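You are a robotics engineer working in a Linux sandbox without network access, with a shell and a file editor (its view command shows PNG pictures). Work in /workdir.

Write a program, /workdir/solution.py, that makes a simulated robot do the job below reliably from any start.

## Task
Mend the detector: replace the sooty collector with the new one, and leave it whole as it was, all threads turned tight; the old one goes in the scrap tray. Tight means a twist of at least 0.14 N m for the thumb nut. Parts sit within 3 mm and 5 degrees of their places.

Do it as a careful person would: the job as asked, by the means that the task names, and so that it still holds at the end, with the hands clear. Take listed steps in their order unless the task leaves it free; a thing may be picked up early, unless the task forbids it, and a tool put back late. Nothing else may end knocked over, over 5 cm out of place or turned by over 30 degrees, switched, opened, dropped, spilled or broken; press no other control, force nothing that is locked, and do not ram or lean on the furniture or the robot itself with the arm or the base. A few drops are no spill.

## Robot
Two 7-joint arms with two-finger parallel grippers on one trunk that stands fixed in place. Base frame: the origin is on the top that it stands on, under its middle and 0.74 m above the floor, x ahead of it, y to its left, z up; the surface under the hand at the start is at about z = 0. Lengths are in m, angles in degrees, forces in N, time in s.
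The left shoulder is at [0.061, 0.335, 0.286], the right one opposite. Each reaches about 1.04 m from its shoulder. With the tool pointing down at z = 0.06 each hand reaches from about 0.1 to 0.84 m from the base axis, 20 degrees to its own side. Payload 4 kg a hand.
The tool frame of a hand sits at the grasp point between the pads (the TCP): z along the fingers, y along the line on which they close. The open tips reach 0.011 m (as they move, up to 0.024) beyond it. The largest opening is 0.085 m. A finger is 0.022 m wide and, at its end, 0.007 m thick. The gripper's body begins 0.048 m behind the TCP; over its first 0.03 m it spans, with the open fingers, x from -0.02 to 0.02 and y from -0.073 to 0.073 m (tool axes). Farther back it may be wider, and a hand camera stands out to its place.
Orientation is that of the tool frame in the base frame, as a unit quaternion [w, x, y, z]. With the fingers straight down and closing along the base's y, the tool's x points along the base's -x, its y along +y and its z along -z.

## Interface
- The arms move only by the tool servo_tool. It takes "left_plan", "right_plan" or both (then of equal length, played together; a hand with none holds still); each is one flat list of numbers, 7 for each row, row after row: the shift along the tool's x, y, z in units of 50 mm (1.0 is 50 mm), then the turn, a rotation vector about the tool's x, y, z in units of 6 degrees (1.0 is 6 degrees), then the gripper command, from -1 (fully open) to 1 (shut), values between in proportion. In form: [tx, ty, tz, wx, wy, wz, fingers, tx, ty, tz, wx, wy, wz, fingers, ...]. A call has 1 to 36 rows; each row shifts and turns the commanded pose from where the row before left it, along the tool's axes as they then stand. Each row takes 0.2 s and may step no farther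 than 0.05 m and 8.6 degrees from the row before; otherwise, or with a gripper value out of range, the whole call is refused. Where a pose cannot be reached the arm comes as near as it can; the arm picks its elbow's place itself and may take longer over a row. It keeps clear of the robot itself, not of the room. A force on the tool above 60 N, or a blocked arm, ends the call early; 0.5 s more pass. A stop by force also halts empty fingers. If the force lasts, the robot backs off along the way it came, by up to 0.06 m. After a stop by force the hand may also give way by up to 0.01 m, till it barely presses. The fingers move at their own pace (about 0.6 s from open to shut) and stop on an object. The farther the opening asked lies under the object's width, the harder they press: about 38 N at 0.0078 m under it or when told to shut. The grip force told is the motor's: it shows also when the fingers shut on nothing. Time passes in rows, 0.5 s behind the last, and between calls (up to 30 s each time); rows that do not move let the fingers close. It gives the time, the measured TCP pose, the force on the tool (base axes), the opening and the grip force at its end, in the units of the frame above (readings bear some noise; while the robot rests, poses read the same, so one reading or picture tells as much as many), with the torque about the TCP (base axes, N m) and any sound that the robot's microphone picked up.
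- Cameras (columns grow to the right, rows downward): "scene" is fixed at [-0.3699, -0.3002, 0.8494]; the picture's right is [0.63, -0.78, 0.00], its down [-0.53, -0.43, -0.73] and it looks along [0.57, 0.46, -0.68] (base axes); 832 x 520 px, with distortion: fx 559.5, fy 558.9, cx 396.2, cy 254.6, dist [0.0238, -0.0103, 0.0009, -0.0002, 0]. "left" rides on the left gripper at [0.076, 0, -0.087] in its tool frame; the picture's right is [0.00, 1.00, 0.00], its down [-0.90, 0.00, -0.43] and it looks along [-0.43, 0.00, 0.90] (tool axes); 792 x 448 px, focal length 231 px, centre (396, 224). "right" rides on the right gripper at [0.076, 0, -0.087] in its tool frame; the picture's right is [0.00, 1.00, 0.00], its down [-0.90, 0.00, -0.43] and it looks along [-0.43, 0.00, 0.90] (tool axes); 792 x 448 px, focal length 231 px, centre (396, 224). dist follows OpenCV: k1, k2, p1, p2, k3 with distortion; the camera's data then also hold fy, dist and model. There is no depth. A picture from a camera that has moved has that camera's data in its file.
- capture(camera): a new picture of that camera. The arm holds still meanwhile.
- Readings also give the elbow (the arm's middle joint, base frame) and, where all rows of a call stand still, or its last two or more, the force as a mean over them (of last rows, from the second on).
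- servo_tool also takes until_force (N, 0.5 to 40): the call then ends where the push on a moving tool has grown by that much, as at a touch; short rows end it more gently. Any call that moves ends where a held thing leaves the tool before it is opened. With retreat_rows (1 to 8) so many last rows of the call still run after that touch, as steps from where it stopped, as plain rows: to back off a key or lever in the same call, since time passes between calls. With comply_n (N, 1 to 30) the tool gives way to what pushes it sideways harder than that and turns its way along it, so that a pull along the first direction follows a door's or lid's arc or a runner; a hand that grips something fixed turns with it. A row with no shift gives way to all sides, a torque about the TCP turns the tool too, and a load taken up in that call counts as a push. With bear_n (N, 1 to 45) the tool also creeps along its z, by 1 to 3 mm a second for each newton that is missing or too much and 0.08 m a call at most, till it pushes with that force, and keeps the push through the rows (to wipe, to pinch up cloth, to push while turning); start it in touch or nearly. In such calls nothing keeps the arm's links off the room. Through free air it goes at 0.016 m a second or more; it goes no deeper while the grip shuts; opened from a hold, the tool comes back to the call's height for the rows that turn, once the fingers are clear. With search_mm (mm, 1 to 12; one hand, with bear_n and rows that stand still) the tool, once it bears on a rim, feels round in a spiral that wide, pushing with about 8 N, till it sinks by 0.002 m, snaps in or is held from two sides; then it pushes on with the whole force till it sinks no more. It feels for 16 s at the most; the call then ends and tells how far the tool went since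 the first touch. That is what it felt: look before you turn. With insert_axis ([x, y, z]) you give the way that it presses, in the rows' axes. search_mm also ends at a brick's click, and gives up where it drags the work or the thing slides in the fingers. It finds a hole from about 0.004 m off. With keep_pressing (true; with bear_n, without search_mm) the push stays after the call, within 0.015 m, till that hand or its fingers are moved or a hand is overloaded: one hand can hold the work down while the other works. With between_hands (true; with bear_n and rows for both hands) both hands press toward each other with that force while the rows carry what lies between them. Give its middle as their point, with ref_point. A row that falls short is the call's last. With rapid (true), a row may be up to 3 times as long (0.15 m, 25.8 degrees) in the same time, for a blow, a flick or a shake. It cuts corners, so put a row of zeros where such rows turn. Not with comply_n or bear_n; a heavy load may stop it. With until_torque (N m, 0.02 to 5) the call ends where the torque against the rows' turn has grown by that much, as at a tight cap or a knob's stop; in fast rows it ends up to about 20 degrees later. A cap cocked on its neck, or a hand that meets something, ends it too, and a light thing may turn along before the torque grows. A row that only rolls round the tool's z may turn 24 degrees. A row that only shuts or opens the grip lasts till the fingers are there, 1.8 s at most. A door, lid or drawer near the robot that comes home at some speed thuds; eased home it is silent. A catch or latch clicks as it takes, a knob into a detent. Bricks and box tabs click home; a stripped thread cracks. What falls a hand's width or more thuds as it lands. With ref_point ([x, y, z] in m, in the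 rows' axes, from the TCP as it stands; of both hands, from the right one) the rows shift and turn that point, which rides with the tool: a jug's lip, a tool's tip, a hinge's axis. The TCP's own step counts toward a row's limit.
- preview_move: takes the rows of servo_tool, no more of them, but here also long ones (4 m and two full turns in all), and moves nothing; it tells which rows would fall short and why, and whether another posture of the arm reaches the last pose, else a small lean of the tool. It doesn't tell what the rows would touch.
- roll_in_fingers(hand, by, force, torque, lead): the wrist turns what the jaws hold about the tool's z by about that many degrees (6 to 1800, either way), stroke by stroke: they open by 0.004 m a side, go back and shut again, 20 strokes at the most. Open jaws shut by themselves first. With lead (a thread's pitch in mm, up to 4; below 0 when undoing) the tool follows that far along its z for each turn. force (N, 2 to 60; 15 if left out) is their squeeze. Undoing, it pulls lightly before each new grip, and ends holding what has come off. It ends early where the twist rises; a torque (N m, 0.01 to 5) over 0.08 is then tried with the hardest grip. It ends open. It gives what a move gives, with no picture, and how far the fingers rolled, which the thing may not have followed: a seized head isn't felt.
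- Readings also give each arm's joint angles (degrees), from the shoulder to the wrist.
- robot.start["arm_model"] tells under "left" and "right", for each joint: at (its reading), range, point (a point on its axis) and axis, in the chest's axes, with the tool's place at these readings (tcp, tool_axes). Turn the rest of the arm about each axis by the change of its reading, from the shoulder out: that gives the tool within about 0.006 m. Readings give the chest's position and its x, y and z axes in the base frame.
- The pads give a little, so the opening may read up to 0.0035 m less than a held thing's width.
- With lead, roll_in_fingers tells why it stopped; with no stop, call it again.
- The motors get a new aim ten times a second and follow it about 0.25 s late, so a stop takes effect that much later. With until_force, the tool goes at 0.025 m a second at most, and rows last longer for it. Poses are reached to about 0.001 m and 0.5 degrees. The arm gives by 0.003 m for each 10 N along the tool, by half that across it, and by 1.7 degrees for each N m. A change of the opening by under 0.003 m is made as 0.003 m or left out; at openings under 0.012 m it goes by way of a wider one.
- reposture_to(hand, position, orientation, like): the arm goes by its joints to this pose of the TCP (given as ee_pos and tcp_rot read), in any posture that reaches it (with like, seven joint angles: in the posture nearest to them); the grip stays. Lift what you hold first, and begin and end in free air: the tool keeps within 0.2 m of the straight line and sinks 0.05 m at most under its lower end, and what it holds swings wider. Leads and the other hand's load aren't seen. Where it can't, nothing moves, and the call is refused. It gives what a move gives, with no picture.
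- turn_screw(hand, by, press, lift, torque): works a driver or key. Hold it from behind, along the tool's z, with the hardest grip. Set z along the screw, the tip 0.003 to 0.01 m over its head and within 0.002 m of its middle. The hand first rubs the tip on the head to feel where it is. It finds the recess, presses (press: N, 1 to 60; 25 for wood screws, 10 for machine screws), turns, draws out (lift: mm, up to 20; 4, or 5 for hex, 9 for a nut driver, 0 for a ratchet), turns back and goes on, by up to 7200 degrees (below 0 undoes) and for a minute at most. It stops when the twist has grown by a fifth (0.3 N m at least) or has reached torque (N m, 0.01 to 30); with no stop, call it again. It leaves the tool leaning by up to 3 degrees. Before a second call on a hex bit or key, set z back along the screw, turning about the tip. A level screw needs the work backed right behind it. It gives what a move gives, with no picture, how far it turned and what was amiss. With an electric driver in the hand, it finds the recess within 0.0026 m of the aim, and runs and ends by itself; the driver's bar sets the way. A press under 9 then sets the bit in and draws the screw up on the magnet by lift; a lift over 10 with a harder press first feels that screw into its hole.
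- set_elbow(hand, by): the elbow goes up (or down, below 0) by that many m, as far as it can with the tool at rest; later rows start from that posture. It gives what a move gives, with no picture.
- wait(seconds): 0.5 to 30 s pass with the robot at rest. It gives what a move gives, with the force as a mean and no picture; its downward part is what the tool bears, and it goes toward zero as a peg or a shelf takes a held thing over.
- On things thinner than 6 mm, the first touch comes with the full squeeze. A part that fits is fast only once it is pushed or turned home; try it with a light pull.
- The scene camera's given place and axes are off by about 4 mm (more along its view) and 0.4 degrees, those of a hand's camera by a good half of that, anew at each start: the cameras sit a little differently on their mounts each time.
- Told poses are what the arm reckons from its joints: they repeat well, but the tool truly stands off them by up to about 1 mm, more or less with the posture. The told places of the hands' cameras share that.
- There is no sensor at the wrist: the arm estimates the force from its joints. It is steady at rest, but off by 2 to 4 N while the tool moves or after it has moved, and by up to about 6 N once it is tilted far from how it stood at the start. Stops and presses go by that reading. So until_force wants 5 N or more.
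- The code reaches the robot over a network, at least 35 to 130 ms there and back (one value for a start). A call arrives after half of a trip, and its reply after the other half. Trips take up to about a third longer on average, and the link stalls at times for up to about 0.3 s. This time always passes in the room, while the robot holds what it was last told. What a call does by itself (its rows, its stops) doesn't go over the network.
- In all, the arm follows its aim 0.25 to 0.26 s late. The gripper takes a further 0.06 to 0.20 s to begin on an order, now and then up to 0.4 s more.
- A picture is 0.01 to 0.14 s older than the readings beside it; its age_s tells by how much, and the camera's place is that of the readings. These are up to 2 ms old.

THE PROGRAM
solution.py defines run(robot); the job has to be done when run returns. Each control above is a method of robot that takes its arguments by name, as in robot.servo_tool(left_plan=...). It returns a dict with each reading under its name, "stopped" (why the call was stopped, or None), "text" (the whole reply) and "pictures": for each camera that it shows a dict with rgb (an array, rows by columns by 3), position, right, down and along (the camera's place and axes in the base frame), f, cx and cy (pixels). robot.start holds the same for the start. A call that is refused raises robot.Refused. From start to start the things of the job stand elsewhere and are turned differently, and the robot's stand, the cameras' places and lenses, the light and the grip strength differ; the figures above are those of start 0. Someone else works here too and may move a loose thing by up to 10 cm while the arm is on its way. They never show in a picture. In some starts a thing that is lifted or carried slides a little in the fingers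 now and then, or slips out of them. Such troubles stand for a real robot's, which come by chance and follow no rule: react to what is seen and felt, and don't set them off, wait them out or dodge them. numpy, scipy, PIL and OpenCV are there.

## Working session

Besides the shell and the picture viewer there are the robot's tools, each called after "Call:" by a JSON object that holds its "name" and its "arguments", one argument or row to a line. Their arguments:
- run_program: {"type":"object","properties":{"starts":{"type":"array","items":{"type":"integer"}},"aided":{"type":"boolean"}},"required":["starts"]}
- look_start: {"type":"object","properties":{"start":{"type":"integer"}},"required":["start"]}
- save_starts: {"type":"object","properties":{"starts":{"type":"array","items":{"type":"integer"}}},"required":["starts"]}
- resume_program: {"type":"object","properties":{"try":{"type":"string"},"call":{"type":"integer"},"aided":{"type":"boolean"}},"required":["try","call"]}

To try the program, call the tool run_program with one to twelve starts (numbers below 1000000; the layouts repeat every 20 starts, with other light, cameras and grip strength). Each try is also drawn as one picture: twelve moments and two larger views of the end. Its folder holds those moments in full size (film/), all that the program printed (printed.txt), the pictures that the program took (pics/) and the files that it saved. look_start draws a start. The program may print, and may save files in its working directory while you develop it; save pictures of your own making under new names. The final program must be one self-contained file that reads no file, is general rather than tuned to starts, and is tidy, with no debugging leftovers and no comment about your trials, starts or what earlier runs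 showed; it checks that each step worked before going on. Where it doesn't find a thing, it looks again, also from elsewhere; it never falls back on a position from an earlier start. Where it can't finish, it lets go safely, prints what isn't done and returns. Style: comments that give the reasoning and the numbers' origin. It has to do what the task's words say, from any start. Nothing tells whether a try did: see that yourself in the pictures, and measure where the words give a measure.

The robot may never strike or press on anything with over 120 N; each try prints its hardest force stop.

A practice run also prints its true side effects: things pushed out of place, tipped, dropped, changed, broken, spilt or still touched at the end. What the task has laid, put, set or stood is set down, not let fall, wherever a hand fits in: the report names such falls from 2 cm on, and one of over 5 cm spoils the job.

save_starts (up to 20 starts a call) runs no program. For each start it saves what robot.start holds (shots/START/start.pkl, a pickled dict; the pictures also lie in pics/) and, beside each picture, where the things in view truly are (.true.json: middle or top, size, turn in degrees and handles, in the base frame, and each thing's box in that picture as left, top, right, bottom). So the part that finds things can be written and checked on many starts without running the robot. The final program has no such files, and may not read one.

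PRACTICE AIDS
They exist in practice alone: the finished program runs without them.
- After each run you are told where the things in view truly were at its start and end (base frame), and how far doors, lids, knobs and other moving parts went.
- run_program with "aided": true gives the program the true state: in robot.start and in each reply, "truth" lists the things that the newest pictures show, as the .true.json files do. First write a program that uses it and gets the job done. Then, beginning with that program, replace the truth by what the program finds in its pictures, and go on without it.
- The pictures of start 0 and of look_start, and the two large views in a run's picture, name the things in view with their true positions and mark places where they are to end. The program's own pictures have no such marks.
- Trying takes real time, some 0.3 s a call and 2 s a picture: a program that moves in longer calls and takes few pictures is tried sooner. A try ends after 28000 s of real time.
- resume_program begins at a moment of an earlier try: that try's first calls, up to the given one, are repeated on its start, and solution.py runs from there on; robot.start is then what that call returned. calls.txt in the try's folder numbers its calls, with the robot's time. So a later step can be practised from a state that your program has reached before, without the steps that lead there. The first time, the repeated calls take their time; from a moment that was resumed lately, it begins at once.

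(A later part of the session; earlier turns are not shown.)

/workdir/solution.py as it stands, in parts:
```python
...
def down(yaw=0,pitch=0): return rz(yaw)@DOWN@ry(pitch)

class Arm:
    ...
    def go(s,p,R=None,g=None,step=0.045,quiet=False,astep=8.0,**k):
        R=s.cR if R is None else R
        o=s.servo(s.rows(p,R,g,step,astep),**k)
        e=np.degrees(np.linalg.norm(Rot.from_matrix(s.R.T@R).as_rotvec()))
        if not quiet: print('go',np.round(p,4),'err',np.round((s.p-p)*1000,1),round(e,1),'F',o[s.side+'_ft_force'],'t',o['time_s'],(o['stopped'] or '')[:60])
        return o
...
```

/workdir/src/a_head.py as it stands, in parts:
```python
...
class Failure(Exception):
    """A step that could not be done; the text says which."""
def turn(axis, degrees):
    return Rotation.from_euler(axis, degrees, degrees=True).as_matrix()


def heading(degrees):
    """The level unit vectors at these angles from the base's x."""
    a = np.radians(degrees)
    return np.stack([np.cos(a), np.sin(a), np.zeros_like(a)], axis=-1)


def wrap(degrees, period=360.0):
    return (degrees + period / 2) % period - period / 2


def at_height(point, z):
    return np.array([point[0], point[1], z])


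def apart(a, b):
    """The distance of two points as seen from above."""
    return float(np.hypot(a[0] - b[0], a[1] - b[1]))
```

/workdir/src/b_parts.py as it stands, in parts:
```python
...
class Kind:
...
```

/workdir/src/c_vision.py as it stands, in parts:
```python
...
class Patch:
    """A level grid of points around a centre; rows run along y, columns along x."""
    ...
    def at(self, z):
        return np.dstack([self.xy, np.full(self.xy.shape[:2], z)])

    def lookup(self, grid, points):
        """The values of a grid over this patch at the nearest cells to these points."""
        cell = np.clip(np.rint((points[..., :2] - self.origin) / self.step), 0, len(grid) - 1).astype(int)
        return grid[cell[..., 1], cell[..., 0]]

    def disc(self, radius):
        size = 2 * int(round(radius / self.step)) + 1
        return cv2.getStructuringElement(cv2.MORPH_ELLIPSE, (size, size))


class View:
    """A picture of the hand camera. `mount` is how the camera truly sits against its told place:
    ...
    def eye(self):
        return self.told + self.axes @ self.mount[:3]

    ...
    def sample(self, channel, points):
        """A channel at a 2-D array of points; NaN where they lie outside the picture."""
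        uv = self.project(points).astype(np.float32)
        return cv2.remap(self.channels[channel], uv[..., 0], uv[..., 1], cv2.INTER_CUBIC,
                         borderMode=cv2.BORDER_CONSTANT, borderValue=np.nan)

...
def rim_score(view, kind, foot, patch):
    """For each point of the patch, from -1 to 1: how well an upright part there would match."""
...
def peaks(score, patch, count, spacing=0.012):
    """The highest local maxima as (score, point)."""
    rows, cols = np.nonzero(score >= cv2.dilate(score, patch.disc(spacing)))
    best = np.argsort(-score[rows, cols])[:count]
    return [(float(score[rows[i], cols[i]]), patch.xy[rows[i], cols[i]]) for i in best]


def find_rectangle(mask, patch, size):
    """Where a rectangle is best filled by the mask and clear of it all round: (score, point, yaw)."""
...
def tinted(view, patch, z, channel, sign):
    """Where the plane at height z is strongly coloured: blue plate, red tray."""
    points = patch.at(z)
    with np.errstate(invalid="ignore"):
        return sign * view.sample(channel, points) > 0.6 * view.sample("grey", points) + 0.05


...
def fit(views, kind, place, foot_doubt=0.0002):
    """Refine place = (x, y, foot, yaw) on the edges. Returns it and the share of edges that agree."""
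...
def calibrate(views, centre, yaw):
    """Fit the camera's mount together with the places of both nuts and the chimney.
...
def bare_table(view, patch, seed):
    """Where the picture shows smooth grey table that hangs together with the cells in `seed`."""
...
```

View /tmp/a.png

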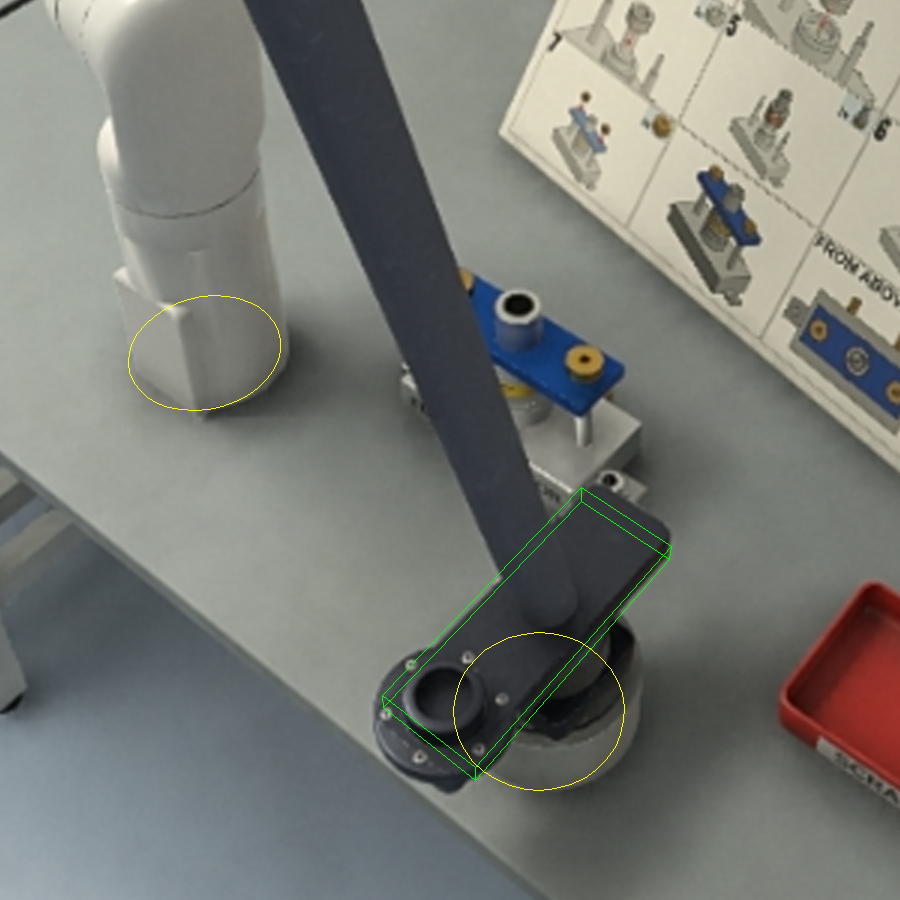

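```bash
cd /workdir && python - <<'EOF'
s=open('src/c_vision.py').read()
s=s.replace('''    """Where the plane at height z is strongly coloured: blue plate, red tray."""
    points = patch.at(z)
    with np.errstate(invalid="ignore"):
        return sign * view.sample(channel, points) > 0.6 * view.sample("grey", points) + 0.05
''','''    """1 where the plane at height z is strongly coloured (blue plate, red tray), else 0;
    a half where the black gripper or the picture's border hides it."""
    points = patch.at(z)
    grey, tint = (np.nan_to_num(view.sample(name, points)) for name in ("grey", channel))
    return np.where(sign * tint > 0.6 * grey + 0.05, 1.0, np.where(grey < 0.4, 0.5, 0.0))
''')
open('src/c_vision.py','w').write(s)
EOF
cat > src/d_hand.py <<'EOF'

# ------------------------------------------------------------------------------------------------
# The hand. A pose is (x, y, z, yaw, pitch): fingers down, leaned by pitch about the line on which
# they close, then turned by yaw about the vertical. Yaw is not wrapped, as the wrist winds up.
# ------------------------------------------------------------------------------------------------

SHUT = 1.0
TIPS = 0.024          # how far the fingertips reach beyond the TCP when they are nearly shut
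TOUCH = 6.0           # N; the force estimate wanders by 2 to 4 N while the arm moves


class Slipped(Exception):
    """The part is not, or no longer, between the fingers."""


def orientation(pose):
    return turn("z", pose[3]) @ np.diag([-1.0, 1.0, -1.0]) @ turn("y", pose[4])


def raised(pose, z):
    return np.r_[pose[:2], z, pose[3:]]


def between(start, end, step, degrees):
    """Evenly spaced poses from start (left out) to end."""
    count = max(np.linalg.norm((end - start)[:3]) / step, np.linalg.norm((end - start)[3:]) / degrees, 1)
    return list(np.linspace(start, end, int(np.ceil(count)) + 1)[1:])


def box_points(low, high, spacing=0.008):
    """Points all over the faces of a box."""
    lines = [np.linspace(a, b, int(np.ceil((b - a) / spacing)) + 1) for a, b in zip(low, high)]
    points = np.stack(np.meshgrid(*lines), axis=-1).reshape(-1, 3)
    return points[(np.isclose(points, low) | np.isclose(points, high)).any(axis=1)]


def hand_points(opening):
    """The hand's surface in its own frame, by the robot's data sheet and a little generous."""
    half = opening / 2
    wrist = [0.047 * heading(np.arange(0, 360, 15.0)) - z * UP for z in np.arange(0.078, 0.3, 0.025)]
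    return np.vstack([box_points((-0.011, -half - 0.008, -0.018), (0.011, half + 0.008, TIPS)),   # pads
                      box_points((-0.02, -half - 0.031, -0.048), (0.02, half + 0.031, -0.018)),   # links
                      box_points((-0.02, -0.073, -0.09), (0.02, 0.073, -0.048)),                  # body
                      box_points((0.04, -0.047, -0.125), (0.095, 0.047, -0.078), 0.012),          # camera
                      *wrist])


class Hand:
    def __init__(self, robot, side):
        self.robot, self.side = robot, side
        self.shoulder = np.array([0.061, 0.335 if side == "left" else -0.335, 0.286])
        self.mount = np.zeros(6)
        self.table_colour = None
        self.fingers = -1.0
        self.expected_width = None      # set while something is carried
        self.pose = np.zeros(5)
        self.read(robot.start)

    def read(self, reply):
        w, x, y, z = reply[self.side + "_tcp_rot"]
        self.axes = Rotation.from_quat([x, y, z, w]).as_matrix()
        yaw = np.degrees(np.arctan2(-self.axes[0, 1], self.axes[1, 1]))
        pitch = np.degrees(np.arctan2(self.axes[2, 0], -self.axes[2, 2]))
        self.pose = np.r_[reply[self.side + "_ee_pos"], self.pose[3] + wrap(yaw - self.pose[3]), pitch]
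        self.opening = reply[self.side + "_opening"]
        self.last_joint = reply[self.side + "_joint angles"][6]
        self.stopped = reply.get("stopped")

    def look(self):
        view = View(self.robot.capture(camera=self.side)["pictures"][self.side], self.mount, self.table_colour)
        self.table_colour = view.table_colour
        return view

    def row(self, shift=(0, 0, 0), degrees=(0, 0, 0)):
        return [float(v) for v in (*np.divide(shift, 0.05), *np.divide(degrees, 6.0), self.fingers)]

    def rows_through(self, poses):
        position, axes, rows = self.pose[:3], self.axes, []
        for pose in poses:
            goal = orientation(pose)
            rows.append(self.row(axes.T @ (pose[:3] - position),
                                 Rotation.from_matrix(axes.T @ goal).as_rotvec(degrees=True)))
            position, axes = pose[:3], goal
        return rows

    def play(self, rows, **options):
        """Run the rows; True if the robot ended them early."""
        for first in range(0, len(rows), 36):
            plan = [value for row in rows[first:first + 36] for value in row]
            self.read(self.robot.servo_tool(**{self.side + "_plan": plan}, **options))
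            if self.expected_width and self.opening < self.expected_width - 0.005:
                self.expected_width = None
                raise Slipped
            if self.stopped:
                return True
        return False

    def move(self, *corners, step=0.04):
        """Through free air, resting for a row at each corner so that it isn't cut."""
        poses = [self.pose]
        for corner in corners:
            poses += between(poses[-1], corner, step, 7.5) + [corner]
        if self.play(self.rows_through(poses[1:-1])):
            raise Failure(f"the arm was stopped on its way: {self.stopped}")

    def feel(self, z, force=TOUCH, step=0.003, over=None):
        """Straight up or down to z, above the pose `over`; True if it met something before."""
        goal = raised(self.pose if over is None else over, z)
        return self.play(self.rows_through(between(self.pose, goal, step, 7.5)), until_force=force)

    def set_opening(self, opening):
        """Shut with the full force for None, else go to that opening."""
        self.expected_width = None
        fingers = SHUT if opening is None else 1 - 2 * opening / 0.085
        if fingers != self.fingers:
            self.fingers = fingers
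            self.play([self.row()])

    def can_follow(self, corners):
        """Whether the robot itself finds the whole way in reach and clear of its own body."""
        poses = [self.pose]
        for corner in corners:
            poses += between(poses[-1], corner, 0.08, 35.0)
        plan = [value for row in self.rows_through(poses[1:]) for value in row]
        try:
            return "fall short" not in self.robot.preview_move(**{self.side + "_plan": plan})["text"]
        except self.robot.Refused:
            return False

    def wrist_turn(self, pose):
        """The last joint's angle to expect at a pose: it makes up for the arm's swing as well."""
        swing = [np.degrees(np.arctan2(*(p[:2] - self.shoulder[:2])[::-1])) for p in (pose, self.pose)]
        return self.last_joint + pose[3] - self.pose[3] - wrap(swing[0] - swing[1])

    def may_reach(self, pose):
        """A quick guess before the robot is asked. The wrist, 0.31 behind the TCP, can't come nearer
        to the shoulder than 0.243 (the elbow's limit) nor go farther than 0.73."""
        wrist = pose[:3] - 0.31 * orientation(pose)[:, 2]
        return 0.255 < np.linalg.norm(wrist - self.shoulder) < 0.68 and abs(self.wrist_turn(pose)) < 155

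EOF
cat > src/e_bench.py <<'EOF'

# ------------------------------------------------------------------------------------------------
# The bench: what stands where, as a map of heights that the hand has to stay above.
# ------------------------------------------------------------------------------------------------

@dataclass(eq=False)
class Part:
    kind: Kind
    name: str
    place: np.ndarray          # (x, y, foot, yaw) where it was last seen or set down
    seated: bool = True        # on the detector


class Clearance:
    """How far a set of points stays from everything in a map of heights."""

    MARGINS = (0.002, 0.004, 0.007, 0.010, 0.015, 0.022)

    def __init__(self, patch, heights):
        self.patch = patch
        grown = [cv2.dilate(heights, patch.disc(margin)) for margin in self.MARGINS]
        self.maps = np.dstack([np.where(g > 0, g + margin, -0.001) for g, margin in zip(grown, self.MARGINS)])

    def of(self, points, pose):
        """The widest margin that these points of the hand's frame keep at a pose; 0 if none."""
        placed = points @ orientation(pose).T + pose[:3]
        kept = (self.patch.lookup(self.maps, placed) < placed[:, 2:]).all(axis=0)
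        return max([0.0] + [margin for margin, ok in zip(self.MARGINS, kept) if ok])


class Bench:
    def __init__(self, centre, yaw):
        self.patch = Patch((0.15, 0.0), 0.5, 0.002)
        self.centre, self.yaw = centre, yaw        # the detector's axis and the line of its studs
        self.tray = None                           # (point, yaw)
        self.parts = []
        self.bare = np.zeros(self.patch.xy.shape[:2], bool)
        self.unknown = np.zeros(self.bare.shape, np.float32)

    def distance(self, centre, size=(0, 0), yaw=0.0):
        """From each cell to a rectangle, or to a point."""
        local = (self.patch.xy - centre[:2]) @ turn("z", yaw)[:2, :2]
        return np.linalg.norm(np.maximum(np.abs(local) - np.divide(size, 2), 0), axis=-1)

    def known_heights(self, without=()):
        heights = np.zeros(self.bare.shape, np.float32)

        def add(height, centre, size=(0, 0), yaw=0.0, radius=0.0):
            covered = self.distance(np.asarray(centre), size, yaw) <= radius + self.patch.step / 2
            heights[covered] = np.maximum(heights[covered], height)

        # The robot: the post's foot, plate and mast, and the feet of both arms.
        add(0.07, (0.005, 0), radius=0.05)
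        add(0.10, (-0.02, 0), (0.19, 0.06))
        add(0.60, (-0.045, 0), (0.10, 0), radius=0.018)
        for side in (-1, 1):
            add(0.60, (0.061, side * 0.335), radius=0.048)
        # The detector: block, ears, gas pipes (taken to be on both sides), socket and studs.
        add(0.030, self.centre, (0.140, 0.064), self.yaw)
        add(0.010, self.centre, (0.184, 0.022), self.yaw)
        add(0.022, self.centre, (0.060, 0.100), self.yaw)
        add(0.056, self.centre, radius=0.022)
        for side in (-1, 1):
            add(0.099, self.centre + side * STUD_OFFSET * heading(self.yaw)[:2], radius=0.004)
        if self.tray:
            add(TRAY_RIM, self.tray[0], TRAY_SIZE, self.tray[1])
        for part in self.parts:
            if part not in without:
                top = part.place[2] + part.kind.height
                if part.kind is PLATE:
                    add(top, part.place, PLATE_SIZE, part.place[3])
                else:
                    add(top, part.place, radius=part.kind.radius)
        return heights

    def clearance(self, without=()):
        return Clearance(self.patch, np.maximum(self.known_heights(without), self.unknown))

    def map_table(self, views):
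        """Find the bare table. Whatever else is large and not a known thing counts as a wall that
        leans back like the leaflet, which stands 0.265 high and 20 degrees off the vertical."""
        known = self.known_heights()
        around = self.distance(self.centre, (0.184, 0.064), self.yaw)
        explained = np.zeros_like(self.bare)
        for view in views:
            self.bare |= bare_table(view, self.patch, (around > 0.01) & (around < 0.03)) & (known == 0)
            for z in np.arange(0, 0.25, 0.008):
                sight = self.patch.xy + (view.eye[:2] - self.patch.xy) * z / view.eye[2]
                explained |= self.patch.lookup(known, sight) > z
        explained = cv2.dilate(np.uint8(explained), self.patch.disc(0.008)) > 0
        walls = cv2.morphologyEx(np.uint8(~self.bare & ~explained), cv2.MORPH_OPEN, self.patch.disc(0.03))
        depth = cv2.distanceTransform(walls, cv2.DIST_L2, 5) * self.patch.step
        self.unknown = np.minimum(depth * np.tan(np.radians(72)), 0.275).astype(np.float32)

    def free_spots(self, kind, without):
        """Points of bare table to stand a part on, as (cost, point), the near and roomy ones first."""
        room = cv2.distanceTransform(np.uint8(self.bare), cv2.DIST_L2, 5) * self.patch.step
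        room = np.minimum(room, self.distance(self.tray[0], TRAY_SIZE, self.tray[1]) - 0.01)
        for part in self.parts:
            if not part.seated and part not in without:
                # The open fingers and their links need 0.03 beside a part to take it again.
                size = PLATE_SIZE if part.kind is PLATE else np.full(2, 2 * part.kind.radius)
                room = np.minimum(room, self.distance(part.place, size, part.place[3]) - 0.02)
        room -= PLATE_SIZE[0] / 2 if kind is PLATE else kind.radius + 0.005
        cost = self.distance(self.centre) - 3 * np.minimum(room, 0.03)
        cells = [cell for cell in np.argwhere(room > 0) if not (cell % 8).any()]
        return sorted(((cost[tuple(c)], self.patch.xy[tuple(c)]) for c in cells), key=lambda spot: spot[0])

EOF
cat > src/f_job.py <<'EOF'

# ------------------------------------------------------------------------------------------------
# The job.
# ------------------------------------------------------------------------------------------------

SURVEY = np.array([0.18, 0.0, 0.33, 0.0, 0.0])   # sees the table between the arms, from over the leaflet
HOVER = 0.05             # above a grasp: the tips clear the part, and the camera sees it from near
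STROKE = 24.0            # degrees a row, the most for a plain roll
THREAD = 2200.0          # degrees from tight to off: a good six turns
TIGHT = 0.3              # N m; twice the 0.14 asked for, as the wrist's estimate errs by up to 0.15


@dataclass
class Load:
    """A part in the hand."""
    part: Part
    foot: np.ndarray       # the middle of its foot in the hand's frame
    yaw: float             # its yaw less the hand's
    pitch: float           # the hand's pitch at which it stands upright

    def place(self, hand):
        return np.r_[hand.pose[:3] + hand.axes @ self.foot, hand.pose[3] + self.yaw]

    def pose(self, place, yaw):
        """The hand's pose that brings the foot to a place."""
        pose = np.r_[place[:3], yaw, self.pitch]
        pose[:3] -= orientation(pose) @ self.foot
        return pose

    def points(self):
        kind = self.part.kind
        half = PLATE_SIZE / 2 if kind is PLATE else np.full(2, kind.radius)
        box = box_points((*-half, 0.002), (*half, kind.height))
        return box @ turn("z", self.yaw * (kind is PLATE)).T @ orientation((0, 0, 0, 0, self.pitch)) + self.foot


class Job:
    def __init__(self, robot):
        self.robot = robot
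        self.hand = self.bench = self.load = None
        self.done = []

    # -- Getting about -----------------------------------------------------------------------------

    def body(self, opening=None):
        points = hand_points(self.hand.opening if opening is None else opening)
        return np.vstack([points, self.load.points()]) if self.load else points

    def clearance(self, *without):
        return self.bench.clearance((*without, *([self.load.part] if self.load else [])))

    def route(self, goal, clearance, beyond=()):
        """Corners of a way to the goal: up, level (if need be round by the front) and down again,
        no higher than it takes to pass everything by 0.01. None if there is none."""
        hand, points = self.hand, self.body()
        middle = (hand.pose + goal) / 2
        detours = [[]] + [[np.r_[x, middle[1:]]] for x in (0.2, 0.28) if x > middle[0] + 0.02]
        low = max(hand.pose[2], goal[2])
        asked = 0
        for z in np.arange(low, max(low, SURVEY[2]) + 0.04, 0.02):
            for detour in detours:
                corners = [raised(pose, z) for pose in (hand.pose, *detour, goal)]
                level = [p for a, b in zip(corners, corners[1:]) for p in between(a, b, 0.012, 8.0)]
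                # Next to either end the way can't be roomier than that end is.
                ends = min(clearance.of(points, hand.pose), clearance.of(points, goal))
                if all(clearance.of(points, p) >= (0.01 if 1 < i < len(level) - 2 else min(ends, 0.01))
                       for i, p in enumerate(level)):
                    if hand.can_follow([*corners, goal, *beyond]):
                        return [*corners, goal]
                    asked += 1
                    if asked == 4 or (asked == 1 and not hand.can_follow([raised(p, 0.33) for p in corners]
                                                                           + [goal, *beyond])):
                        return None
        return None

    def approach(self, poses, lift, opening, without=(), what="there"):
        """Go to `lift` above the best of these (cost, pose), and return that pose.

        Roomy poses come first: 0.015 of clearance outweighs any usual cost of theirs.
        """
        hand, points = self.hand, self.body(opening)
        near, way = self.clearance(*without), self.clearance()
        ranked = []
        for cost, pose in poses:
            if hand.may_reach(pose):
                margin = min(near.of(points, raised(pose, pose[2] + dz)) for dz in (0.002, lift))
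                if margin:
                    strain = max(abs(hand.wrist_turn(pose)) - 110, 0)
                    ranked.append((cost + 0.015 / min(margin, 0.015) + abs(pose[3] - hand.pose[3]) / 400
                                   + strain / 60, pose))
        for _, pose in sorted(ranked, key=lambda entry: entry[0])[:40]:
            corners = self.route(raised(pose, pose[2] + lift), way, [pose])
            if corners:
                hand.move(*[c for c, before in zip(corners, [hand.pose, *corners])
                            if np.abs(c - before).max() > 1e-6] or corners[-1:])
                return pose
        raise Failure(f"found no clear way to {what}")

    def yaws(self, along=None):
        """The yaws worth trying: all round, or those that put the hand's x along a line."""
        if along is None:
            return self.bench.yaw % 15 + np.arange(-285, 286, 15.0)
        return wrap(along, 180) + np.arange(-360, 361, 180.0)

    def look_from(self, point, z):
        """A picture with the fingers over a point, or as near to that as there is room."""
        poses = [(dz * 20 + abs(pitch) / 20, np.array([*point[:2], z + dz, yaw, pitch]))
                 for dz in (0, 0.05, 0.1) for pitch in (0, -15, 15) for yaw in self.yaws()[::2]]
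        self.approach(poses, 0.0, None, what="a place to look from")
        return self.hand.look()

    # -- Finding things ----------------------------------------------------------------------------

    def overview(self, side):
        """Look over the table with one hand; returns the picture and the plate's (point, yaw)."""
        hand = self.hand = Hand(self.robot, side)
        room = Patch((0.15, 0), 0.45, 0.003)
        for shift in ((0, 0), (0.1, 0), (0, 0.1), (0, -0.1)):
            goal = SURVEY + [*shift, 0, 0, 0]
            corners = [raised(hand.pose, max(hand.pose[2], SURVEY[2])), goal]
            if hand.can_follow(corners):
                hand.move(*corners)
                view = hand.look()
                # A whole plate scores about 0.6, as the nuts and the chimney cover the rest.
                blue = tinted(view, room, PLATE.seat + PLATE.height, "brass", -1)
                score, centre, yaw = find_rectangle(blue, room, PLATE_SIZE)
                if score > 0.45:
                    return view, centre, yaw
        raise Failure("could not find the detector")

    def survey(self):
        """Choose the arm, calibrate its camera on the detector and map the table."""
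        start = self.robot.start
        side = min(("left", "right"), key=lambda s: abs(start[s + "_ee_pos"][1]))
        top, centre, yaw = self.overview(side)
        if apart(centre, self.hand.shoulder) < 0.32:
            # An arm can't fold far enough to work next to its own foot.
            self.hand.move(raised(np.r_[start[side + "_ee_pos"], 0, 0], SURVEY[2]) * [1, 0, 1, 1, 1]
                           + [0, 1.4 * self.hand.shoulder[1], 0, 0, 0])
            top, centre, yaw = self.overview("left" if side == "right" else "right")
        hand, bench = self.hand, Bench(centre, yaw)
        self.bench = bench

        def seated(kind, name, point=centre):
            bench.parts.append(Part(kind, name, np.array([*point, kind.seat, yaw])))
            return bench.parts[-1]

        self.old, self.ring = seated(COLLECTOR, "sooty collector"), seated(RING, "insulator ring")
        self.chimney, self.plate = seated(CHIMNEY, "chimney"), seated(PLATE, "clamp plate")
        self.nuts = [seated(NUT, f"{which} thumb nut", centre + sign * STUD_OFFSET * heading(yaw)[:2])
                     for which, sign in (("first", -1), ("second", 1))]
        self.find_tray(top)
        bench.map_table([top])

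        views = []
        for _ in range(2):
            # Four yaws over 225 degrees, about the middle of the wrist's range.
            ahead = np.array([*centre, 0.16, hand.pose[3], 0.0])
            middle = ahead[3] - hand.wrist_turn(ahead)
            for turned in np.sign(ahead[3] - middle) * np.array([140.0, 65.0, -10.0, -85.0]):
                self.approach([(abs(d) / 20 + dz * 50, np.array([*centre, 0.16 + dz, middle + turned + d, 0]))
                               for d in (0, -20, 20, -40, 40) for dz in (0, 0.02, 0.04)], 0.0, None,
                              what="the detector")
                views.append(hand.look())
            places, agree = calibrate(views, centre, yaw)
            if agree > 0.55:
                break
        else:
            raise Failure("could not make out the nuts and the chimney")
        self.studs = [place[:2] for place in places[:2]]
        bench.centre = np.mean(self.studs, axis=0)
        bench.yaw = float(np.degrees(np.arctan2(*(self.studs[1] - self.studs[0])[::-1])))
        for part, point in zip([*self.nuts, self.chimney, self.plate, self.ring, self.old],
                               [*self.studs, places[2], *[bench.centre] * 3]):
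            part.place = np.array([*point[:2], part.kind.seat, bench.yaw])

        self.find_tray(top)
        bench.map_table([top])
        self.new = Part(COLLECTOR, "new collector", np.zeros(4), seated=False)
        self.search(self.new, [top, *views])
        bench.parts.append(self.new)
        bench.map_table([top])

    def find_tray(self, view=None):
        """Look for the red tray, first in the given picture, then from other places."""
        patch = Patch((0.15, 0), 0.45, 0.003)
        for point in (None, (0.2, 0), (0.18, -0.15), (0.18, 0.15)):
            if point:
                view = self.look_from(point, 0.28)
            # Whole it scores over 0.9, half hidden by the fingers about 0.7.
            score, centre, yaw = find_rectangle(tinted(view, patch, TRAY_RIM, "red", 1), patch, TRAY_SIZE)
            if score > 0.62:
                self.bench.tray = (centre, yaw)
                return
        raise Failure("could not find the scrap tray")

    def candidates(self, part, views):
        """Where on the table these pictures together best show the part: (score, place)."""
        patch = Patch((0.17, 0), 0.42, 0.0015)
        if part.kind is PLATE:
            patch = Patch((0.17, 0), 0.42, 0.003)
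            score, point, yaw = find_rectangle(tinted(views[0], patch, PLATE.height, "brass", -1), patch, PLATE_SIZE)
            return [(score, np.array([*point, 0, yaw]))]
        # Squares let one clear sighting count for more than chance matches in several pictures.
        score = sum(np.maximum(rim_score(view, part.kind, 0.0, patch), 0) ** 2 for view in views)
        taken = np.maximum(self.bench.known_heights((part,)), self.bench.unknown - 0.04) > 0.012
        score[self.bench.patch.lookup(taken, patch.xy)] = 0
        return [(value, np.array([*point, 0, 0])) for value, point in peaks(score, patch, 3)]

    def sight(self, part, view, within):
        """The part's place in a near picture, within that distance of where it was; else None."""
        kind, place = part.kind, part.place
        if kind is PLATE:
            patch = Patch(place, within + 0.09, 0.002)
            blue = tinted(view, patch, place[2] + kind.height, "brass", -1)
            score, point, yaw = find_rectangle(blue, patch, PLATE_SIZE)
            found = [(score + 0.2, (*point, place[2], place[3] + wrap(yaw - place[3], 180)))]
        else:
            patch = Patch(place, within + kind.radius + 0.004, 0.0008)
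            score = rim_score(view, kind, place[2], patch)
            score[np.linalg.norm(patch.xy - place[:2], axis=-1) > within] = -1
            found = [(value, (*point, *place[2:])) for value, point in peaks(score, patch, 1)]
        for score, guess in found:
            place, agree = fit([view], kind, guess)
            self.note("sight", part.name, score, agree, place)
            if score > SEEN_SCORE and agree > SEEN_EDGES and apart(place, part.place) < within + 0.002:
                return place
        return None

    def search(self, part, views=()):
        """Find a part that stands somewhere on the table."""
        for point in (None, (0.2, 0), (0.2, 0.16), (0.2, -0.16), (0.33, -0.16), (0.33, 0.16)):
            if point:
                views = [self.look_from(point, 0.26)]
            for score, place in self.candidates(part, views) if views else ():
                self.note("candidate", part.name, score, place)
                part.place, part.seated = place, False
                if score > 2:       # clear in three pictures or more
                    return
                if score > 0.3:
                    place = self.sight(part, self.look_from(place, 0.13), 0.012)
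                    if place is not None:
                        part.place = place
                        return
        raise Failure(f"could not find the {part.name}")

    # -- Taking and setting down -------------------------------------------------------------------

    def gap(self, kind):
        """The opening to come down with: 0.009 a side is ample for a part seen from near."""
        return kind.width + 0.018

    def reach_for(self, part, pitches=(0, -12, 12, -24, 24, -35, 35), yaws=None):
        """Bring the open fingers down around a part. Returns the pose."""
        hand, kind = self.hand, part.kind
        hand.set_opening(self.gap(kind))
        for _ in range(5):
            along = part.place[3] if kind is PLATE else None
            stack = [p for p in self.bench.parts if p.seated and part.seated]
            poses = [(abs(pitch) / 10, np.array([*part.place[:2], part.place[2] + kind.grip, yaw, pitch]))
                     for pitch in (pitches if kind.height > 0.03 else (0,))
                     for yaw in (self.yaws(along) if yaws is None else yaws)]
            pose = self.approach(poses, HOVER, self.gap(kind), (part, *stack), f"the {part.name}")
            above = hand.look()
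            place = self.sight(part, above, 0.02)
            if place is None:
                self.search(part, [above])
                continue
            moved, part.place = apart(place, part.place), place
            if moved > 0.006 or (kind is PLATE and abs(wrap(place[3] - pose[3], 180)) > 6):
                continue
            pose[:2] = place[:2]
            if kind is PLATE:
                pose[3] += wrap(place[3] - pose[3], 180)
            hand.move(raised(pose, pose[2] + HOVER - 0.012))
            if not hand.feel(pose[2], force=10, step=0.005, over=pose):
                # One more look, as it may have been moved meanwhile; the two give its height too.
                beside = hand.look()
                if self.sight(part, beside, 0.003) is not None:
                    part.place, _ = fit([above, beside], kind, place, foot_doubt=0.002)
                    self.note("two views", part.name, part.place, hand.pose)
                    return pose
            hand.move(raised(pose, pose[2] + HOVER))
        raise Failure(f"could not get the fingers around the {part.name}")

    def grip(self, part):
        hand = self.hand
        hand.set_opening(None)
        if abs(hand.opening - part.kind.width) > 0.0025:
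            hand.set_opening(self.gap(part.kind))
            hand.move(raised(hand.pose, hand.pose[2] + HOVER))
            raise Slipped
        foot = hand.axes.T @ (part.place[:3] - hand.pose[:3])
        foot[1] = 0.0       # the jaws centre it
        self.load = Load(part, foot, 90.0 * round((part.place[3] - hand.pose[3]) / 90), hand.pose[4])
        hand.expected_width = part.kind.width

    def check_load(self, view):
        """Measure where the part sits in the fingers now."""
        hand, load = self.hand, self.load
        kind, believed = load.part.kind, load.place(hand)
        place = self.sight(Part(kind, load.part.name, believed), view, 0.008)
        self.note("in hand", load.part.name, None if place is None else (place - believed) * [1e3, 1e3, 1e3, 1])
        if place is not None:
            load.foot = hand.axes.T @ (place[:3] - hand.pose[:3])
            load.yaw = place[3] - hand.pose[3]
        return place is not None

    def lift_off(self):
        """Draw the part straight up till it is clear of what it stood on."""
        hand, part = self.hand, self.load.part
        beneath = self.bench.known_heights((part,))[self.bench.distance(part.place) < 0.01].max()
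        rise = max(beneath, part.place[2]) - part.place[2] + 0.012
        if hand.feel(hand.pose[2] + rise, force=20, step=0.005):
            raise Failure(f"the {part.name} is stuck")
        part.seated = False

    def let_go(self):
        hand, load = self.hand, self.load
        load.part.place = load.place(hand)
        hand.set_opening(self.gap(load.part.kind))
        self.load = None
        hand.move(raised(hand.pose, hand.pose[2] + HOVER), step=0.02)

    def set_down(self, pose):
        """Lower the load from above a pose till it stands, and let go."""
        self.hand.move(raised(pose, pose[2] + 0.012))
        touched = self.hand.feel(pose[2] - 0.012, step=0.0025, over=pose)
        self.note("set down", self.load.part.name, touched, self.load.place(self.hand))
        self.let_go()

    def park(self):
        """Stand the load on a free piece of table."""
        load, bench = self.load, self.bench
        kind = load.part.kind
        for _ in range(4):
            spots = [(cost, point) for cost, point in bench.free_spots(kind, (load.part,))
                     if 0.27 < apart(point, self.hand.shoulder) < 0.6 and np.hypot(*point) > 0.14][:25]
            poses = [(10 * cost, load.pose((*point, 0.0), yaw)) for cost, point in spots for yaw in self.yaws()[::2]]
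            pose = self.approach(poses, 0.04, self.gap(kind), what="a free place on the table")
            view = self.hand.look()
            self.check_load(view)
            self.set_down(load.pose(at_height(load.place(self.hand), 0.0), pose[3]))
            return

    def scrap(self):
        """Stand the load in the tray."""
        load, bench = self.load, self.bench
        for _ in range(4):
            before = bench.tray[0]
            pose = self.approach(self.tray_poses(load), 0.07, self.gap(load.part.kind), what="the scrap tray")
            self.find_tray(self.hand.look())
            if apart(bench.tray[0], before) < 0.01:
                self.set_down(pose)
                return
        raise Failure("the scrap tray keeps moving")

    def tray_poses(self, load):
        centre, yaw = self.bench.tray
        spots = [(x, y) for x in (-0.025, 0, 0.025) for y in (-0.012, 0, 0.012)]
        return [(20 * np.hypot(*spot), load.pose((*(centre + turn("z", yaw)[:2, :2] @ spot), TRAY_FLOOR), turned))
                for spot in spots for turned in self.yaws()[::2]]

    def pitch_for_tray(self):
        """The least lean of the fingers on the old collector at which the arm can reach the tray."""
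        clearance, points = self.clearance(), hand_points(self.gap(COLLECTOR))
        for pitch in (0, -12, 12, -24, 24, -35, 35):
            load = Load(self.old, orientation((0, 0, 0, 0, pitch)).T @ (-COLLECTOR.grip * UP), 0.0, pitch)
            good = [pose for _, pose in self.tray_poses(load)
                    if self.hand.may_reach(pose) and clearance.of(points, raised(pose, pose[2] + 0.01)) >= 0.007]
            if len(good) >= 6:
                return pitch
        raise Failure("the scrap tray is out of reach")

    def carry(self, part, deliver, **grasp):
        """Take a part and hand it to `deliver`; if it slips away, find it and start again."""
        for _ in range(5):
            try:
                if not self.load:
                    self.reach_for(part, **grasp)
                    self.grip(part)
                self.lift_off()
                deliver()
                return
            except Slipped:
                print(f"The {part.name} slipped; looking for it.")
                self.load = None
        raise Failure(f"the {part.name} keeps slipping")

    # -- Fitting -----------------------------------------------------------------------------------

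    def fit_on(self, point, entry, yaws=None):
        """Lower the load onto its seat over a point; `entry` is the height where it first engages."""
        hand, load, bench = self.hand, self.load, self.bench
        part, kind = load.part, load.part.kind
        seat = np.array([*point[:2], kind.seat])
        if yaws is None:
            yaws = self.yaws(bench.yaw - load.yaw if kind is PLATE else None)
        stack = [p for p in bench.parts if p.seated]
        lift = entry - kind.seat + 0.012
        yaw = self.approach([(0, load.pose(at_height(seat, entry + 0.004), yaw)) for yaw in yaws], 0.012,
                            self.gap(kind), stack, "the detector")[3]
        for attempt in range(4):
            self.check_load(hand.look())
            if kind is PLATE:
                yaw += wrap(bench.yaw - load.yaw - yaw, 180)
            pose = load.pose(seat, yaw)
            # The joints stick by up to 1 mm, so the aim is corrected twice on the way down.
            for height in (0.007, 0.003):
                hand.move(raised(pose, pose[2] + entry - kind.seat + height))
                self.note("aim", (hand.pose - pose) * [1e3, 1e3, 1e3, 1, 1])
            hand.feel(pose[2] - 0.005, step=0.0025, over=pose)
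            self.note("down", part.name, (hand.pose - pose) * [1e3, 1e3, 1e3, 1, 1])
            for _ in range(2):
                if hand.pose[2] - pose[2] > 0.002:
                    hand.play([hand.row()] * 2, bear_n=8, search_mm=4, insert_axis=list(hand.axes.T @ -UP))
                    self.note("spiral", (hand.pose - pose) * [1e3, 1e3, 1e3, 1, 1])
            if hand.pose[2] - pose[2] <= 0.002:
                return
            hand.move(raised(pose, pose[2] + lift), step=0.01)
        raise Failure(f"the {part.name} does not go onto its seat")

    def stack(self, part, point, entry):
        """Put a part from the table onto the detector and see that it sits there."""

        def deliver():
            self.fit_on(point, entry)
            self.let_go()

        self.carry(part, deliver)
        part.place, part.seated = np.array([*point[:2], part.kind.seat, self.bench.yaw]), True
        # The camera looks in at a slant, so a part that rides high shows as shifted by half as much.
        place = self.sight(part, self.hand.look(), 0.003)
        if place is None:
            raise Failure(f"the {part.name} does not sit on its seat")
        part.place = place

    # -- The thumb nuts ----------------------------------------------------------------------------

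    def sweep(self, point):
        """The widest range of yaws (low, high), up to 192 degrees, through which the hand can turn a nut."""
        hand, points = self.hand, hand_points(self.gap(NUT))
        clearance = self.clearance(*[p for p in self.bench.parts if p.seated])
        pose = np.array([*point[:2], NUT.seat + NUT.grip, hand.pose[3], 0.0])
        middle = pose[3] - hand.wrist_turn(pose)
        for span in (192.0, 144.0, 96.0, 48.0):
            for shift in (0, -24, 24, -48, 48, -72, 72, -96, 96):
                poses = [np.r_[pose[:3], middle + shift + d, 0] for d in np.arange(-span / 2, span / 2 + 1, STROKE)]
                if all(hand.may_reach(p) and clearance.of(points, p) >= 0.004 for p in poses):
                    way = [raised(hand.pose, 0.25), raised(poses[0], 0.25), poses[0], poses[-1]]
                    if hand.can_follow(way):
                        return poses[0][3], poses[-1][3]
        raise Failure("there is no room to turn a thumb nut")

    def stroke(self, degrees, rate=STROKE, back=True, **options):
        """Grip, roll the wrist (above 0 tightens), and with `back` open and roll back again.
        Returns how far the shut fingers turned. The pads are long enough for the nut's whole travel,
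        and the arm gives by the half millimetre of one stroke, so the height stays."""
        hand, count = self.hand, int(np.ceil(abs(degrees) / rate))
        start = hand.pose[3]
        hand.expected_width, hand.fingers = None, SHUT
        rows = [hand.row()] + [hand.row(degrees=(0, 0, degrees / count))] * count
        if back:
            count = int(np.ceil(abs(degrees) / STROKE))
            hand.fingers = 1 - 2 * (NUT.width + 0.009) / 0.085
            rows += [hand.row()] + [hand.row(degrees=(0, 0, -degrees / count))] * count
        hand.pose[3] -= degrees / 2         # so that the next reading is unwrapped within the stroke
        if hand.play(rows, **options) and hand.opening < NUT.width + 0.003:
            hand.fingers = SHUT
            return start - hand.pose[3]
        return degrees

    def unscrew(self, nut):
        """Turn a nut off its stud; ends holding it."""
        hand = self.hand
        low, high = self.sweep(nut.place)
        pose = self.reach_for(nut, yaws=[low])
        hand.move(pose)
        turned = 0.0
        while turned < 2 * THREAD:
            turned -= self.stroke(low - high)
            if hand.stopped:
                raise Failure(f"the {nut.name} would not turn: {hand.stopped}")
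            if turned >= THREAD:
                # Off its thread it rests on the stud's plain tip, 0.006 above its seat.
                nut.place[2] = NUT.seat + 0.006
                self.grip(nut)
                if not hand.feel(pose[2] + 0.008, force=8, step=0.002):
                    self.note("off", turned)
                    return
                self.load = None
                hand.set_opening(self.gap(NUT))
                hand.move(pose)
        raise Failure(f"the {nut.name} does not come off")

    def tighten(self, nut, pose, span):
        """With the fingers around a nut at `pose`, turn it till the twist twice rises to TIGHT."""
        hand, turned = self.hand, 0.0
        while turned < 1.6 * THREAD:
            turned += self.stroke(span, until_torque=TIGHT)
            if hand.stopped:
                self.note("torque", turned, hand.pose, hand.opening)
                hand.set_opening(self.gap(NUT))
                hand.move(pose)
                turned += self.stroke(min(span, 90), rate=5, back=False, until_torque=TIGHT)
                self.note("slow", turned, hand.stopped, hand.pose, hand.opening)
                tight = hand.stopped
                hand.set_opening(self.gap(NUT))
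                if tight:
                    hand.move(raised(hand.pose, pose[2] + HOVER))
                    return turned
                hand.move(pose)
        raise Failure(f"the {nut.name} does not come tight")

    def screw_on(self, nut, stud):
        hand = self.hand
        low, high = self.sweep(stud)

        def deliver():
            self.load.part.kind = STARTED_NUT
            self.fit_on(stud, 0.099, [high])
            self.load.part.kind = NUT

        self.carry(nut, deliver)
        self.load = None
        nut.place, nut.seated = np.array([*stud, NUT.seat, 0.0]), True
        self.stroke(high - low)
        pose = np.array([*stud, NUT.seat + NUT.grip, high, 0.0])
        hand.move(pose)
        self.tighten(nut, pose, high - low)

    def retighten(self, nut):
        low, high = self.sweep(nut.place)
        self.tighten(nut, self.reach_for(nut, yaws=[high]), high - low)

    # -- From start to end -------------------------------------------------------------------------

    def note(self, *what):
        pass

    def steps(self):
        def off(nut):
            self.unscrew(nut)
            self.carry(nut, self.park)

        return [
            ("finding the parts", self.survey),
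            ("taking off the first nut", lambda: off(self.nuts[0])),
            ("taking off the second nut", lambda: off(self.nuts[1])),
            ("taking off the clamp plate", lambda: self.carry(self.plate, self.park)),
            ("taking off the chimney", lambda: self.carry(self.chimney, self.park)),
            ("taking off the insulator ring", lambda: self.carry(self.ring, self.park)),
            ("scrapping the sooty collector",
             lambda: self.carry(self.old, self.scrap, pitches=[self.pitch_for_tray()])),
            ("fitting the new collector", lambda: self.stack(self.new, self.bench.centre, 0.056)),
            ("fitting the insulator ring", lambda: self.stack(self.ring, self.new.place, 0.092)),
            ("fitting the chimney", lambda: self.stack(self.chimney, self.ring.place, 0.092)),
            ("fitting the clamp plate", lambda: self.stack(self.plate, self.bench.centre, 0.116)),
            ("screwing on the first nut", lambda: self.screw_on(self.nuts[0], self.studs[0])),
            ("screwing on the second nut", lambda: self.screw_on(self.nuts[1], self.studs[1])),
            ("tightening the first nut again", lambda: self.retighten(self.nuts[0])),
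        ]

    def withdraw(self):
        self.hand.move(raised(self.hand.pose, 0.3))


SEEN_SCORE, SEEN_EDGES = 0.5, 0.35
STARTED_NUT = Kind("thumb nut", 0.014, 0.011, 0.0216, 0.0265, 0.096, "brass", NUT.rims)


def run(robot):
    job = Job(robot)
    steps = job.steps()
    for number, (name, step) in enumerate(steps):
        try:
            job.note("STEP", name)
            step()
        except (Failure, robot.Refused) as reason:
            print(f"Stopped while {name}: {reason}.")
            print("Not done:", "; ".join(later for later, _ in steps[number:]) + ".")
            break
    else:
        print("The collector is replaced and both nuts are tight.")
    job.withdraw()
EOF
cat > dev/shim.py <<'EOF'


# ---- development shim ----
import time as _time, traceback as _tb
_LOG=open('log.txt','w'); _STATE={}
def _fmt(x):
    if isinstance(x,np.ndarray): return '['+' '.join(f'{v:.4f}' if abs(v)<1 and abs(x).max()<400 and len(x)<6 and abs(x[:2]).max()<0.6 else f'{v:.1f}' for v in x.ravel())+']'
    if isinstance(x,float): return f'{x:.2f}'
    return str(x)[:90]
def _log(*a): _LOG.write(f"{_STATE.get('n',0)} t={_STATE.get('t',0):.0f} "+' '.join(_fmt(x) for x in a)+'\n'); _LOG.flush()
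def _truth(name=None):
    out=[]
    for t in _STATE.get('truth',[]):
        if t['name'] in('leaflet','scrap tray'): continue
        if name is None or t['name'].split()[-1] in name: out.append(f"{t['name'][:5]}{t['centre']}y{t.get('yaw')}t{t.get('tilt')}")
    return ' '.join(out)
def _note(self,*a):
    _log(*a)
    if a[0]=='STEP': _LOG.write('      T '+_truth()+'\n')
    elif a[0] in('in hand','two views','set down','down'): _LOG.write('      T '+_truth(a[1])+'\n')
    elif a[0] in('torque','slow','off'): _LOG.write('      T '+_truth('nut')+'\n')
Job.note=_note
class _Robot:
    def __init__(s,r): s._r=r; s.start=r.start; s.Refused=r.Refused
    def __getattr__(s,k):
        f=getattr(s._r,k)
        def g(**kw):
            _STATE['n']=_STATE.get('n',0)+1
            o=f(**kw)
            if 'time_s' in o: _STATE['t']=o['time_s']
            if o.get('truth'): _STATE['truth']=o['truth']
            extra=[l[:200] for l in o['text'].split('\n') if l and not l.startswith(('left_','right_','chest','time','joints allow'))]
            if k=='preview_move':
                if 'fall short' in o['text']: _log('   preview',o['text'][:90].replace('\n',' '),o['text'][90:180].replace('\n',' '))
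            elif k!='capture' and extra and not (len(extra)==1 and 'the force on the tool changed' in extra[0]): _LOG.write(f"{_STATE['n']}    reply {extra}\n")
            return o
        return g
_run=run
def run(robot):
    try: _run(_Robot(robot))
    except Exception: _LOG.write(_tb.format_exc()); print(_tb.format_exc()[-700:])
    _LOG.write('END T '+_truth()+'\n'); _LOG.close()
EOF
cat > build.sh <<'EOF'
#!/bin/bash
cd /workdir; cat src/[a-f]_*.py "$@" > solution.py; python -m py_compile solution.py && wc -l solution.py
EOF
chmod +x build.sh; ./build.sh dev/shim.py
```

```text
1175 solution.py
```

Call:
{"name": "run_program", "arguments": {
  "starts": [0,1,5,19],
  "aided": true
}}

```text
start 0: the program ran to its end; ended at 22 s after 16 calls; force stops 0; side effects: none; picture: runs/017_start0/film.png
truly, at the start (base frame, m): new collector middle [0.115, 0.047, 0.022], turned -99.0 degrees; detector chimney middle [0.138, 0.135, 0.083], turned -90.0 degrees; clamp plate middle [0.138, 0.135, 0.085], turned -90.0 degrees; thumb nut middle [0.138, 0.185, 0.097], turned -90.0 degrees; thumb nut middle [0.138, 0.085, 0.097], turned -90.0 degrees; scrap tray top [0.118, -0.165, 0.004], turned -90.0 degrees; leaflet middle [0.392, 0.1, 0.133], turned -102.0 degrees; scrap tray middle [0.118, -0.165, 0.013], turned -90.0 degrees
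truly, at the end (base frame, m): new collector middle [0.115, 0.047, 0.022], turned -99.0 degrees; detector chimney middle [0.138, 0.135, 0.083], turned -90.0 degrees; clamp plate middle [0.138, 0.135, 0.085], turned -90.0 degrees; thumb nut middle [0.138, 0.185, 0.097], turned -90.0 degrees; thumb nut middle [0.138, 0.085, 0.097], turned -90.0 degrees; sooty collector middle [0.138, 0.135, 0.07], turned -90.0 degrees; scrap tray top [0.118, -0.165, 0.004], turned -90.0 degrees; leaflet middle [0.392, 0.1, 0.133], turned -102.0 degrees; scrap tray middle [0.118, -0.165, 0.013], turned -90.0 degrees
Stopped while taking off the first nut: there is no room to turn a thumb nut.
Not done: taking off the first nut; taking off the second nut; taking off the clamp plate; taking off the chimney; taking off the insulator ring; scrapping the sooty collector; fitting the new collector; fitting the insulator ring; fitting the chimney; fitting the clamp plate; screwing on the first nut; screwing on the second nut; tightening the first nut again.

start 1: the program ran to its end; ended at 21 s after 16 calls; force stops 0; side effects: none; picture: runs/017_start1/film.png
truly, at the start (base frame, m): new collector middle [0.115, 0.117, 0.022], turned -140.0 degrees; detector chimney middle [0.038, 0.135, 0.083], turned -90.0 degrees; clamp plate middle [0.038, 0.135, 0.085], turned -90.0 degrees; thumb nut middle [0.038, 0.185, 0.097], turned -90.0 degrees; thumb nut middle [0.038, 0.085, 0.097], turned -90.0 degrees; leaflet middle [0.309, 0.256, 0.133], turned -93.0 degrees
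truly, at the end (base frame, m): new collector middle [0.115, 0.117, 0.022], turned -140.0 degrees; detector chimney middle [0.038, 0.135, 0.083], turned -90.0 degrees; clamp plate middle [0.038, 0.135, 0.085], turned -90.0 degrees; thumb nut middle [0.038, 0.185, 0.097], turned -90.0 degrees; thumb nut middle [0.038, 0.085, 0.097], turned -90.0 degrees; sooty collector middle [0.038, 0.135, 0.07], turned -90.0 degrees; scrap tray top [0.018, -0.165, 0.004], turned -90.0 degrees; leaflet middle [0.309, 0.256, 0.133], turned -93.0 degrees; scrap tray middle [0.018, -0.165, 0.013], turned -90.0 degrees
Stopped while taking off the first nut: there is no room to turn a thumb nut.
Not done: taking off the first nut; taking off the second nut; taking off the clamp plate; taking off the chimney; taking off the insulator ring; scrapping the sooty collector; fitting the new collector; fitting the insulator ring; fitting the chimney; fitting the clamp plate; screwing on the first nut; screwing on the second nut; tightening the first nut again.

start 5: the program ran to its end; ended at 25 s after 19 calls; force stops 0; side effects: none; picture: runs/017_start5/film.png
truly, at the start (base frame, m): new collector middle [0.056, -0.145, 0.022], turned 26.0 degrees; detector chimney middle [0.138, 0.085, 0.083], turned -90.0 degrees; clamp plate middle [0.138, 0.085, 0.085], turned -90.0 degrees; thumb nut middle [0.138, 0.135, 0.097], turned -90.0 degrees; thumb nut middle [0.138, 0.035, 0.097], turned -90.0 degrees; scrap tray top [0.184, -0.058, 0.004], turned -179.0 degrees; leaflet middle [0.456, 0.03, 0.133], turned -100.0 degrees
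truly, at the end (base frame, m): new collector middle [0.056, -0.145, 0.022], turned 26.0 degrees; detector chimney middle [0.138, 0.085, 0.083], turned -90.0 degrees; clamp plate middle [0.138, 0.085, 0.085], turned -90.0 degrees; thumb nut middle [0.138, 0.135, 0.097], turned -90.0 degrees; thumb nut middle [0.138, 0.035, 0.097], turned -90.0 degrees; scrap tray top [0.184, -0.058, 0.004], turned -179.0 degrees; scrap tray middle [0.184, -0.058, 0.013], turned -179.0 degrees
Stopped while taking off the first nut: there is no room to turn a thumb nut.
Not done: taking off the first nut; taking off the second nut; taking off the clamp plate; taking off the chimney; taking off the insulator ring; scrapping the sooty collector; fitting the new collector; fitting the insulator ring; fitting the chimney; fitting the clamp plate; screwing on the first nut; screwing on the second nut; tightening the first nut again.

start 19: the program ran to its end; ended at 18 s after 43 calls; force stops 0; side effects: none; picture: runs/017_start19/film.png
truly, at the start (base frame, m): new collector middle [0.148, 0.03, 0.022], turned 59.0 degrees; detector chimney middle [0.062, -0.135, 0.083], turned 90.0 degrees; clamp plate middle [0.062, -0.135, 0.085], turned 90.0 degrees; thumb nut middle [0.062, -0.185, 0.097], turned 90.0 degrees; thumb nut middle [0.062, -0.085, 0.097], turned 90.0 degrees; sooty collector middle [0.062, -0.135, 0.07], turned 90.0 degrees; scrap tray top [0.082, 0.165, 0.004], turned 90.0 degrees
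truly, at the end (base frame, m): new collector middle [0.148, 0.03, 0.022], turned 59.0 degrees; detector chimney middle [0.062, -0.135, 0.083], turned 90.0 degrees; clamp plate middle [0.062, -0.135, 0.085], turned 90.0 degrees; thumb nut middle [0.062, -0.185, 0.097], turned 90.0 degrees; thumb nut middle [0.062, -0.085, 0.097], turned 90.0 degrees; sooty collector middle [0.062, -0.135, 0.07], turned 90.0 degrees; scrap tray top [0.082, 0.165, 0.004], turned 90.0 degrees; leaflet middle [-0.239, -0.089, 0.133], turned 93.0 degrees; scrap tray middle [0.082, 0.165, 0.013], turned 90.0 degrees
Stopped while finding the parts: found no clear way to the detector.
Not done: finding the parts; taking off the first nut; taking off the second nut; taking off the clamp plate; taking off the chimney; taking off the insulator ring; scrapping the sooty collector; fitting the new collector; fitting the insulator ring; fitting the chimney; fitting the clamp plate; screwing on the first nut; screwing on the second nut; tightening the first nut again.
```

```bash
cd /workdir; ls runs | tail -4; cut -c1-220 runs/017_start0/log.txt | head -150
```

```text
017_start0
017_start1
017_start19
017_start5
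0 t=0 STEP finding the parts
      T 
2    reply ["right joints allow a turn about the tool's z of: [290.0, -70.0]"]
5    reply ["right joints allow a turn about the tool's z of: [300.0, -90.0]"]
8    reply ["right joints allow a turn about the tool's z of: [220.0, -160.0]"]
11    reply ["right joints allow a turn about the tool's z of: [150.0, -240.0]"]
14    reply ["right joints allow a turn about the tool's z of: [70.0, -310.0]"]
15 t=18 candidate new collector 3.18 [0.1130 0.0465 0.0000 0.0000]
15 t=18 STEP taking off the first nut
      T new c[0.115, 0.047, 0.022]y-99.0t0 detec[0.138, 0.135, 0.083]y-90.0t0 clamp[0.138, 0.135, 0.085]y-90.0t0 thumb[0.138, 0.185, 0.097]y-90.0t0 thumb[0.138, 0.085, 0.097]y-90.0t0 sooty[0.138, 0.135, 0.07]y-90.0t0
16    reply ["right joints allow a turn about the tool's z of: [120.0, -260.0]"]
END T new c[0.115, 0.047, 0.022]y-99.0t0 detec[0.138, 0.135, 0.083]y-90.0t0 clamp[0.138, 0.135, 0.085]y-90.0t0 thumb[0.138, 0.185, 0.097]y-90.0t0 thumb[0.138, 0.085, 0.097]y-90.0t0 sooty[0.138, 0.135, 0.07]y-90.0t0
```

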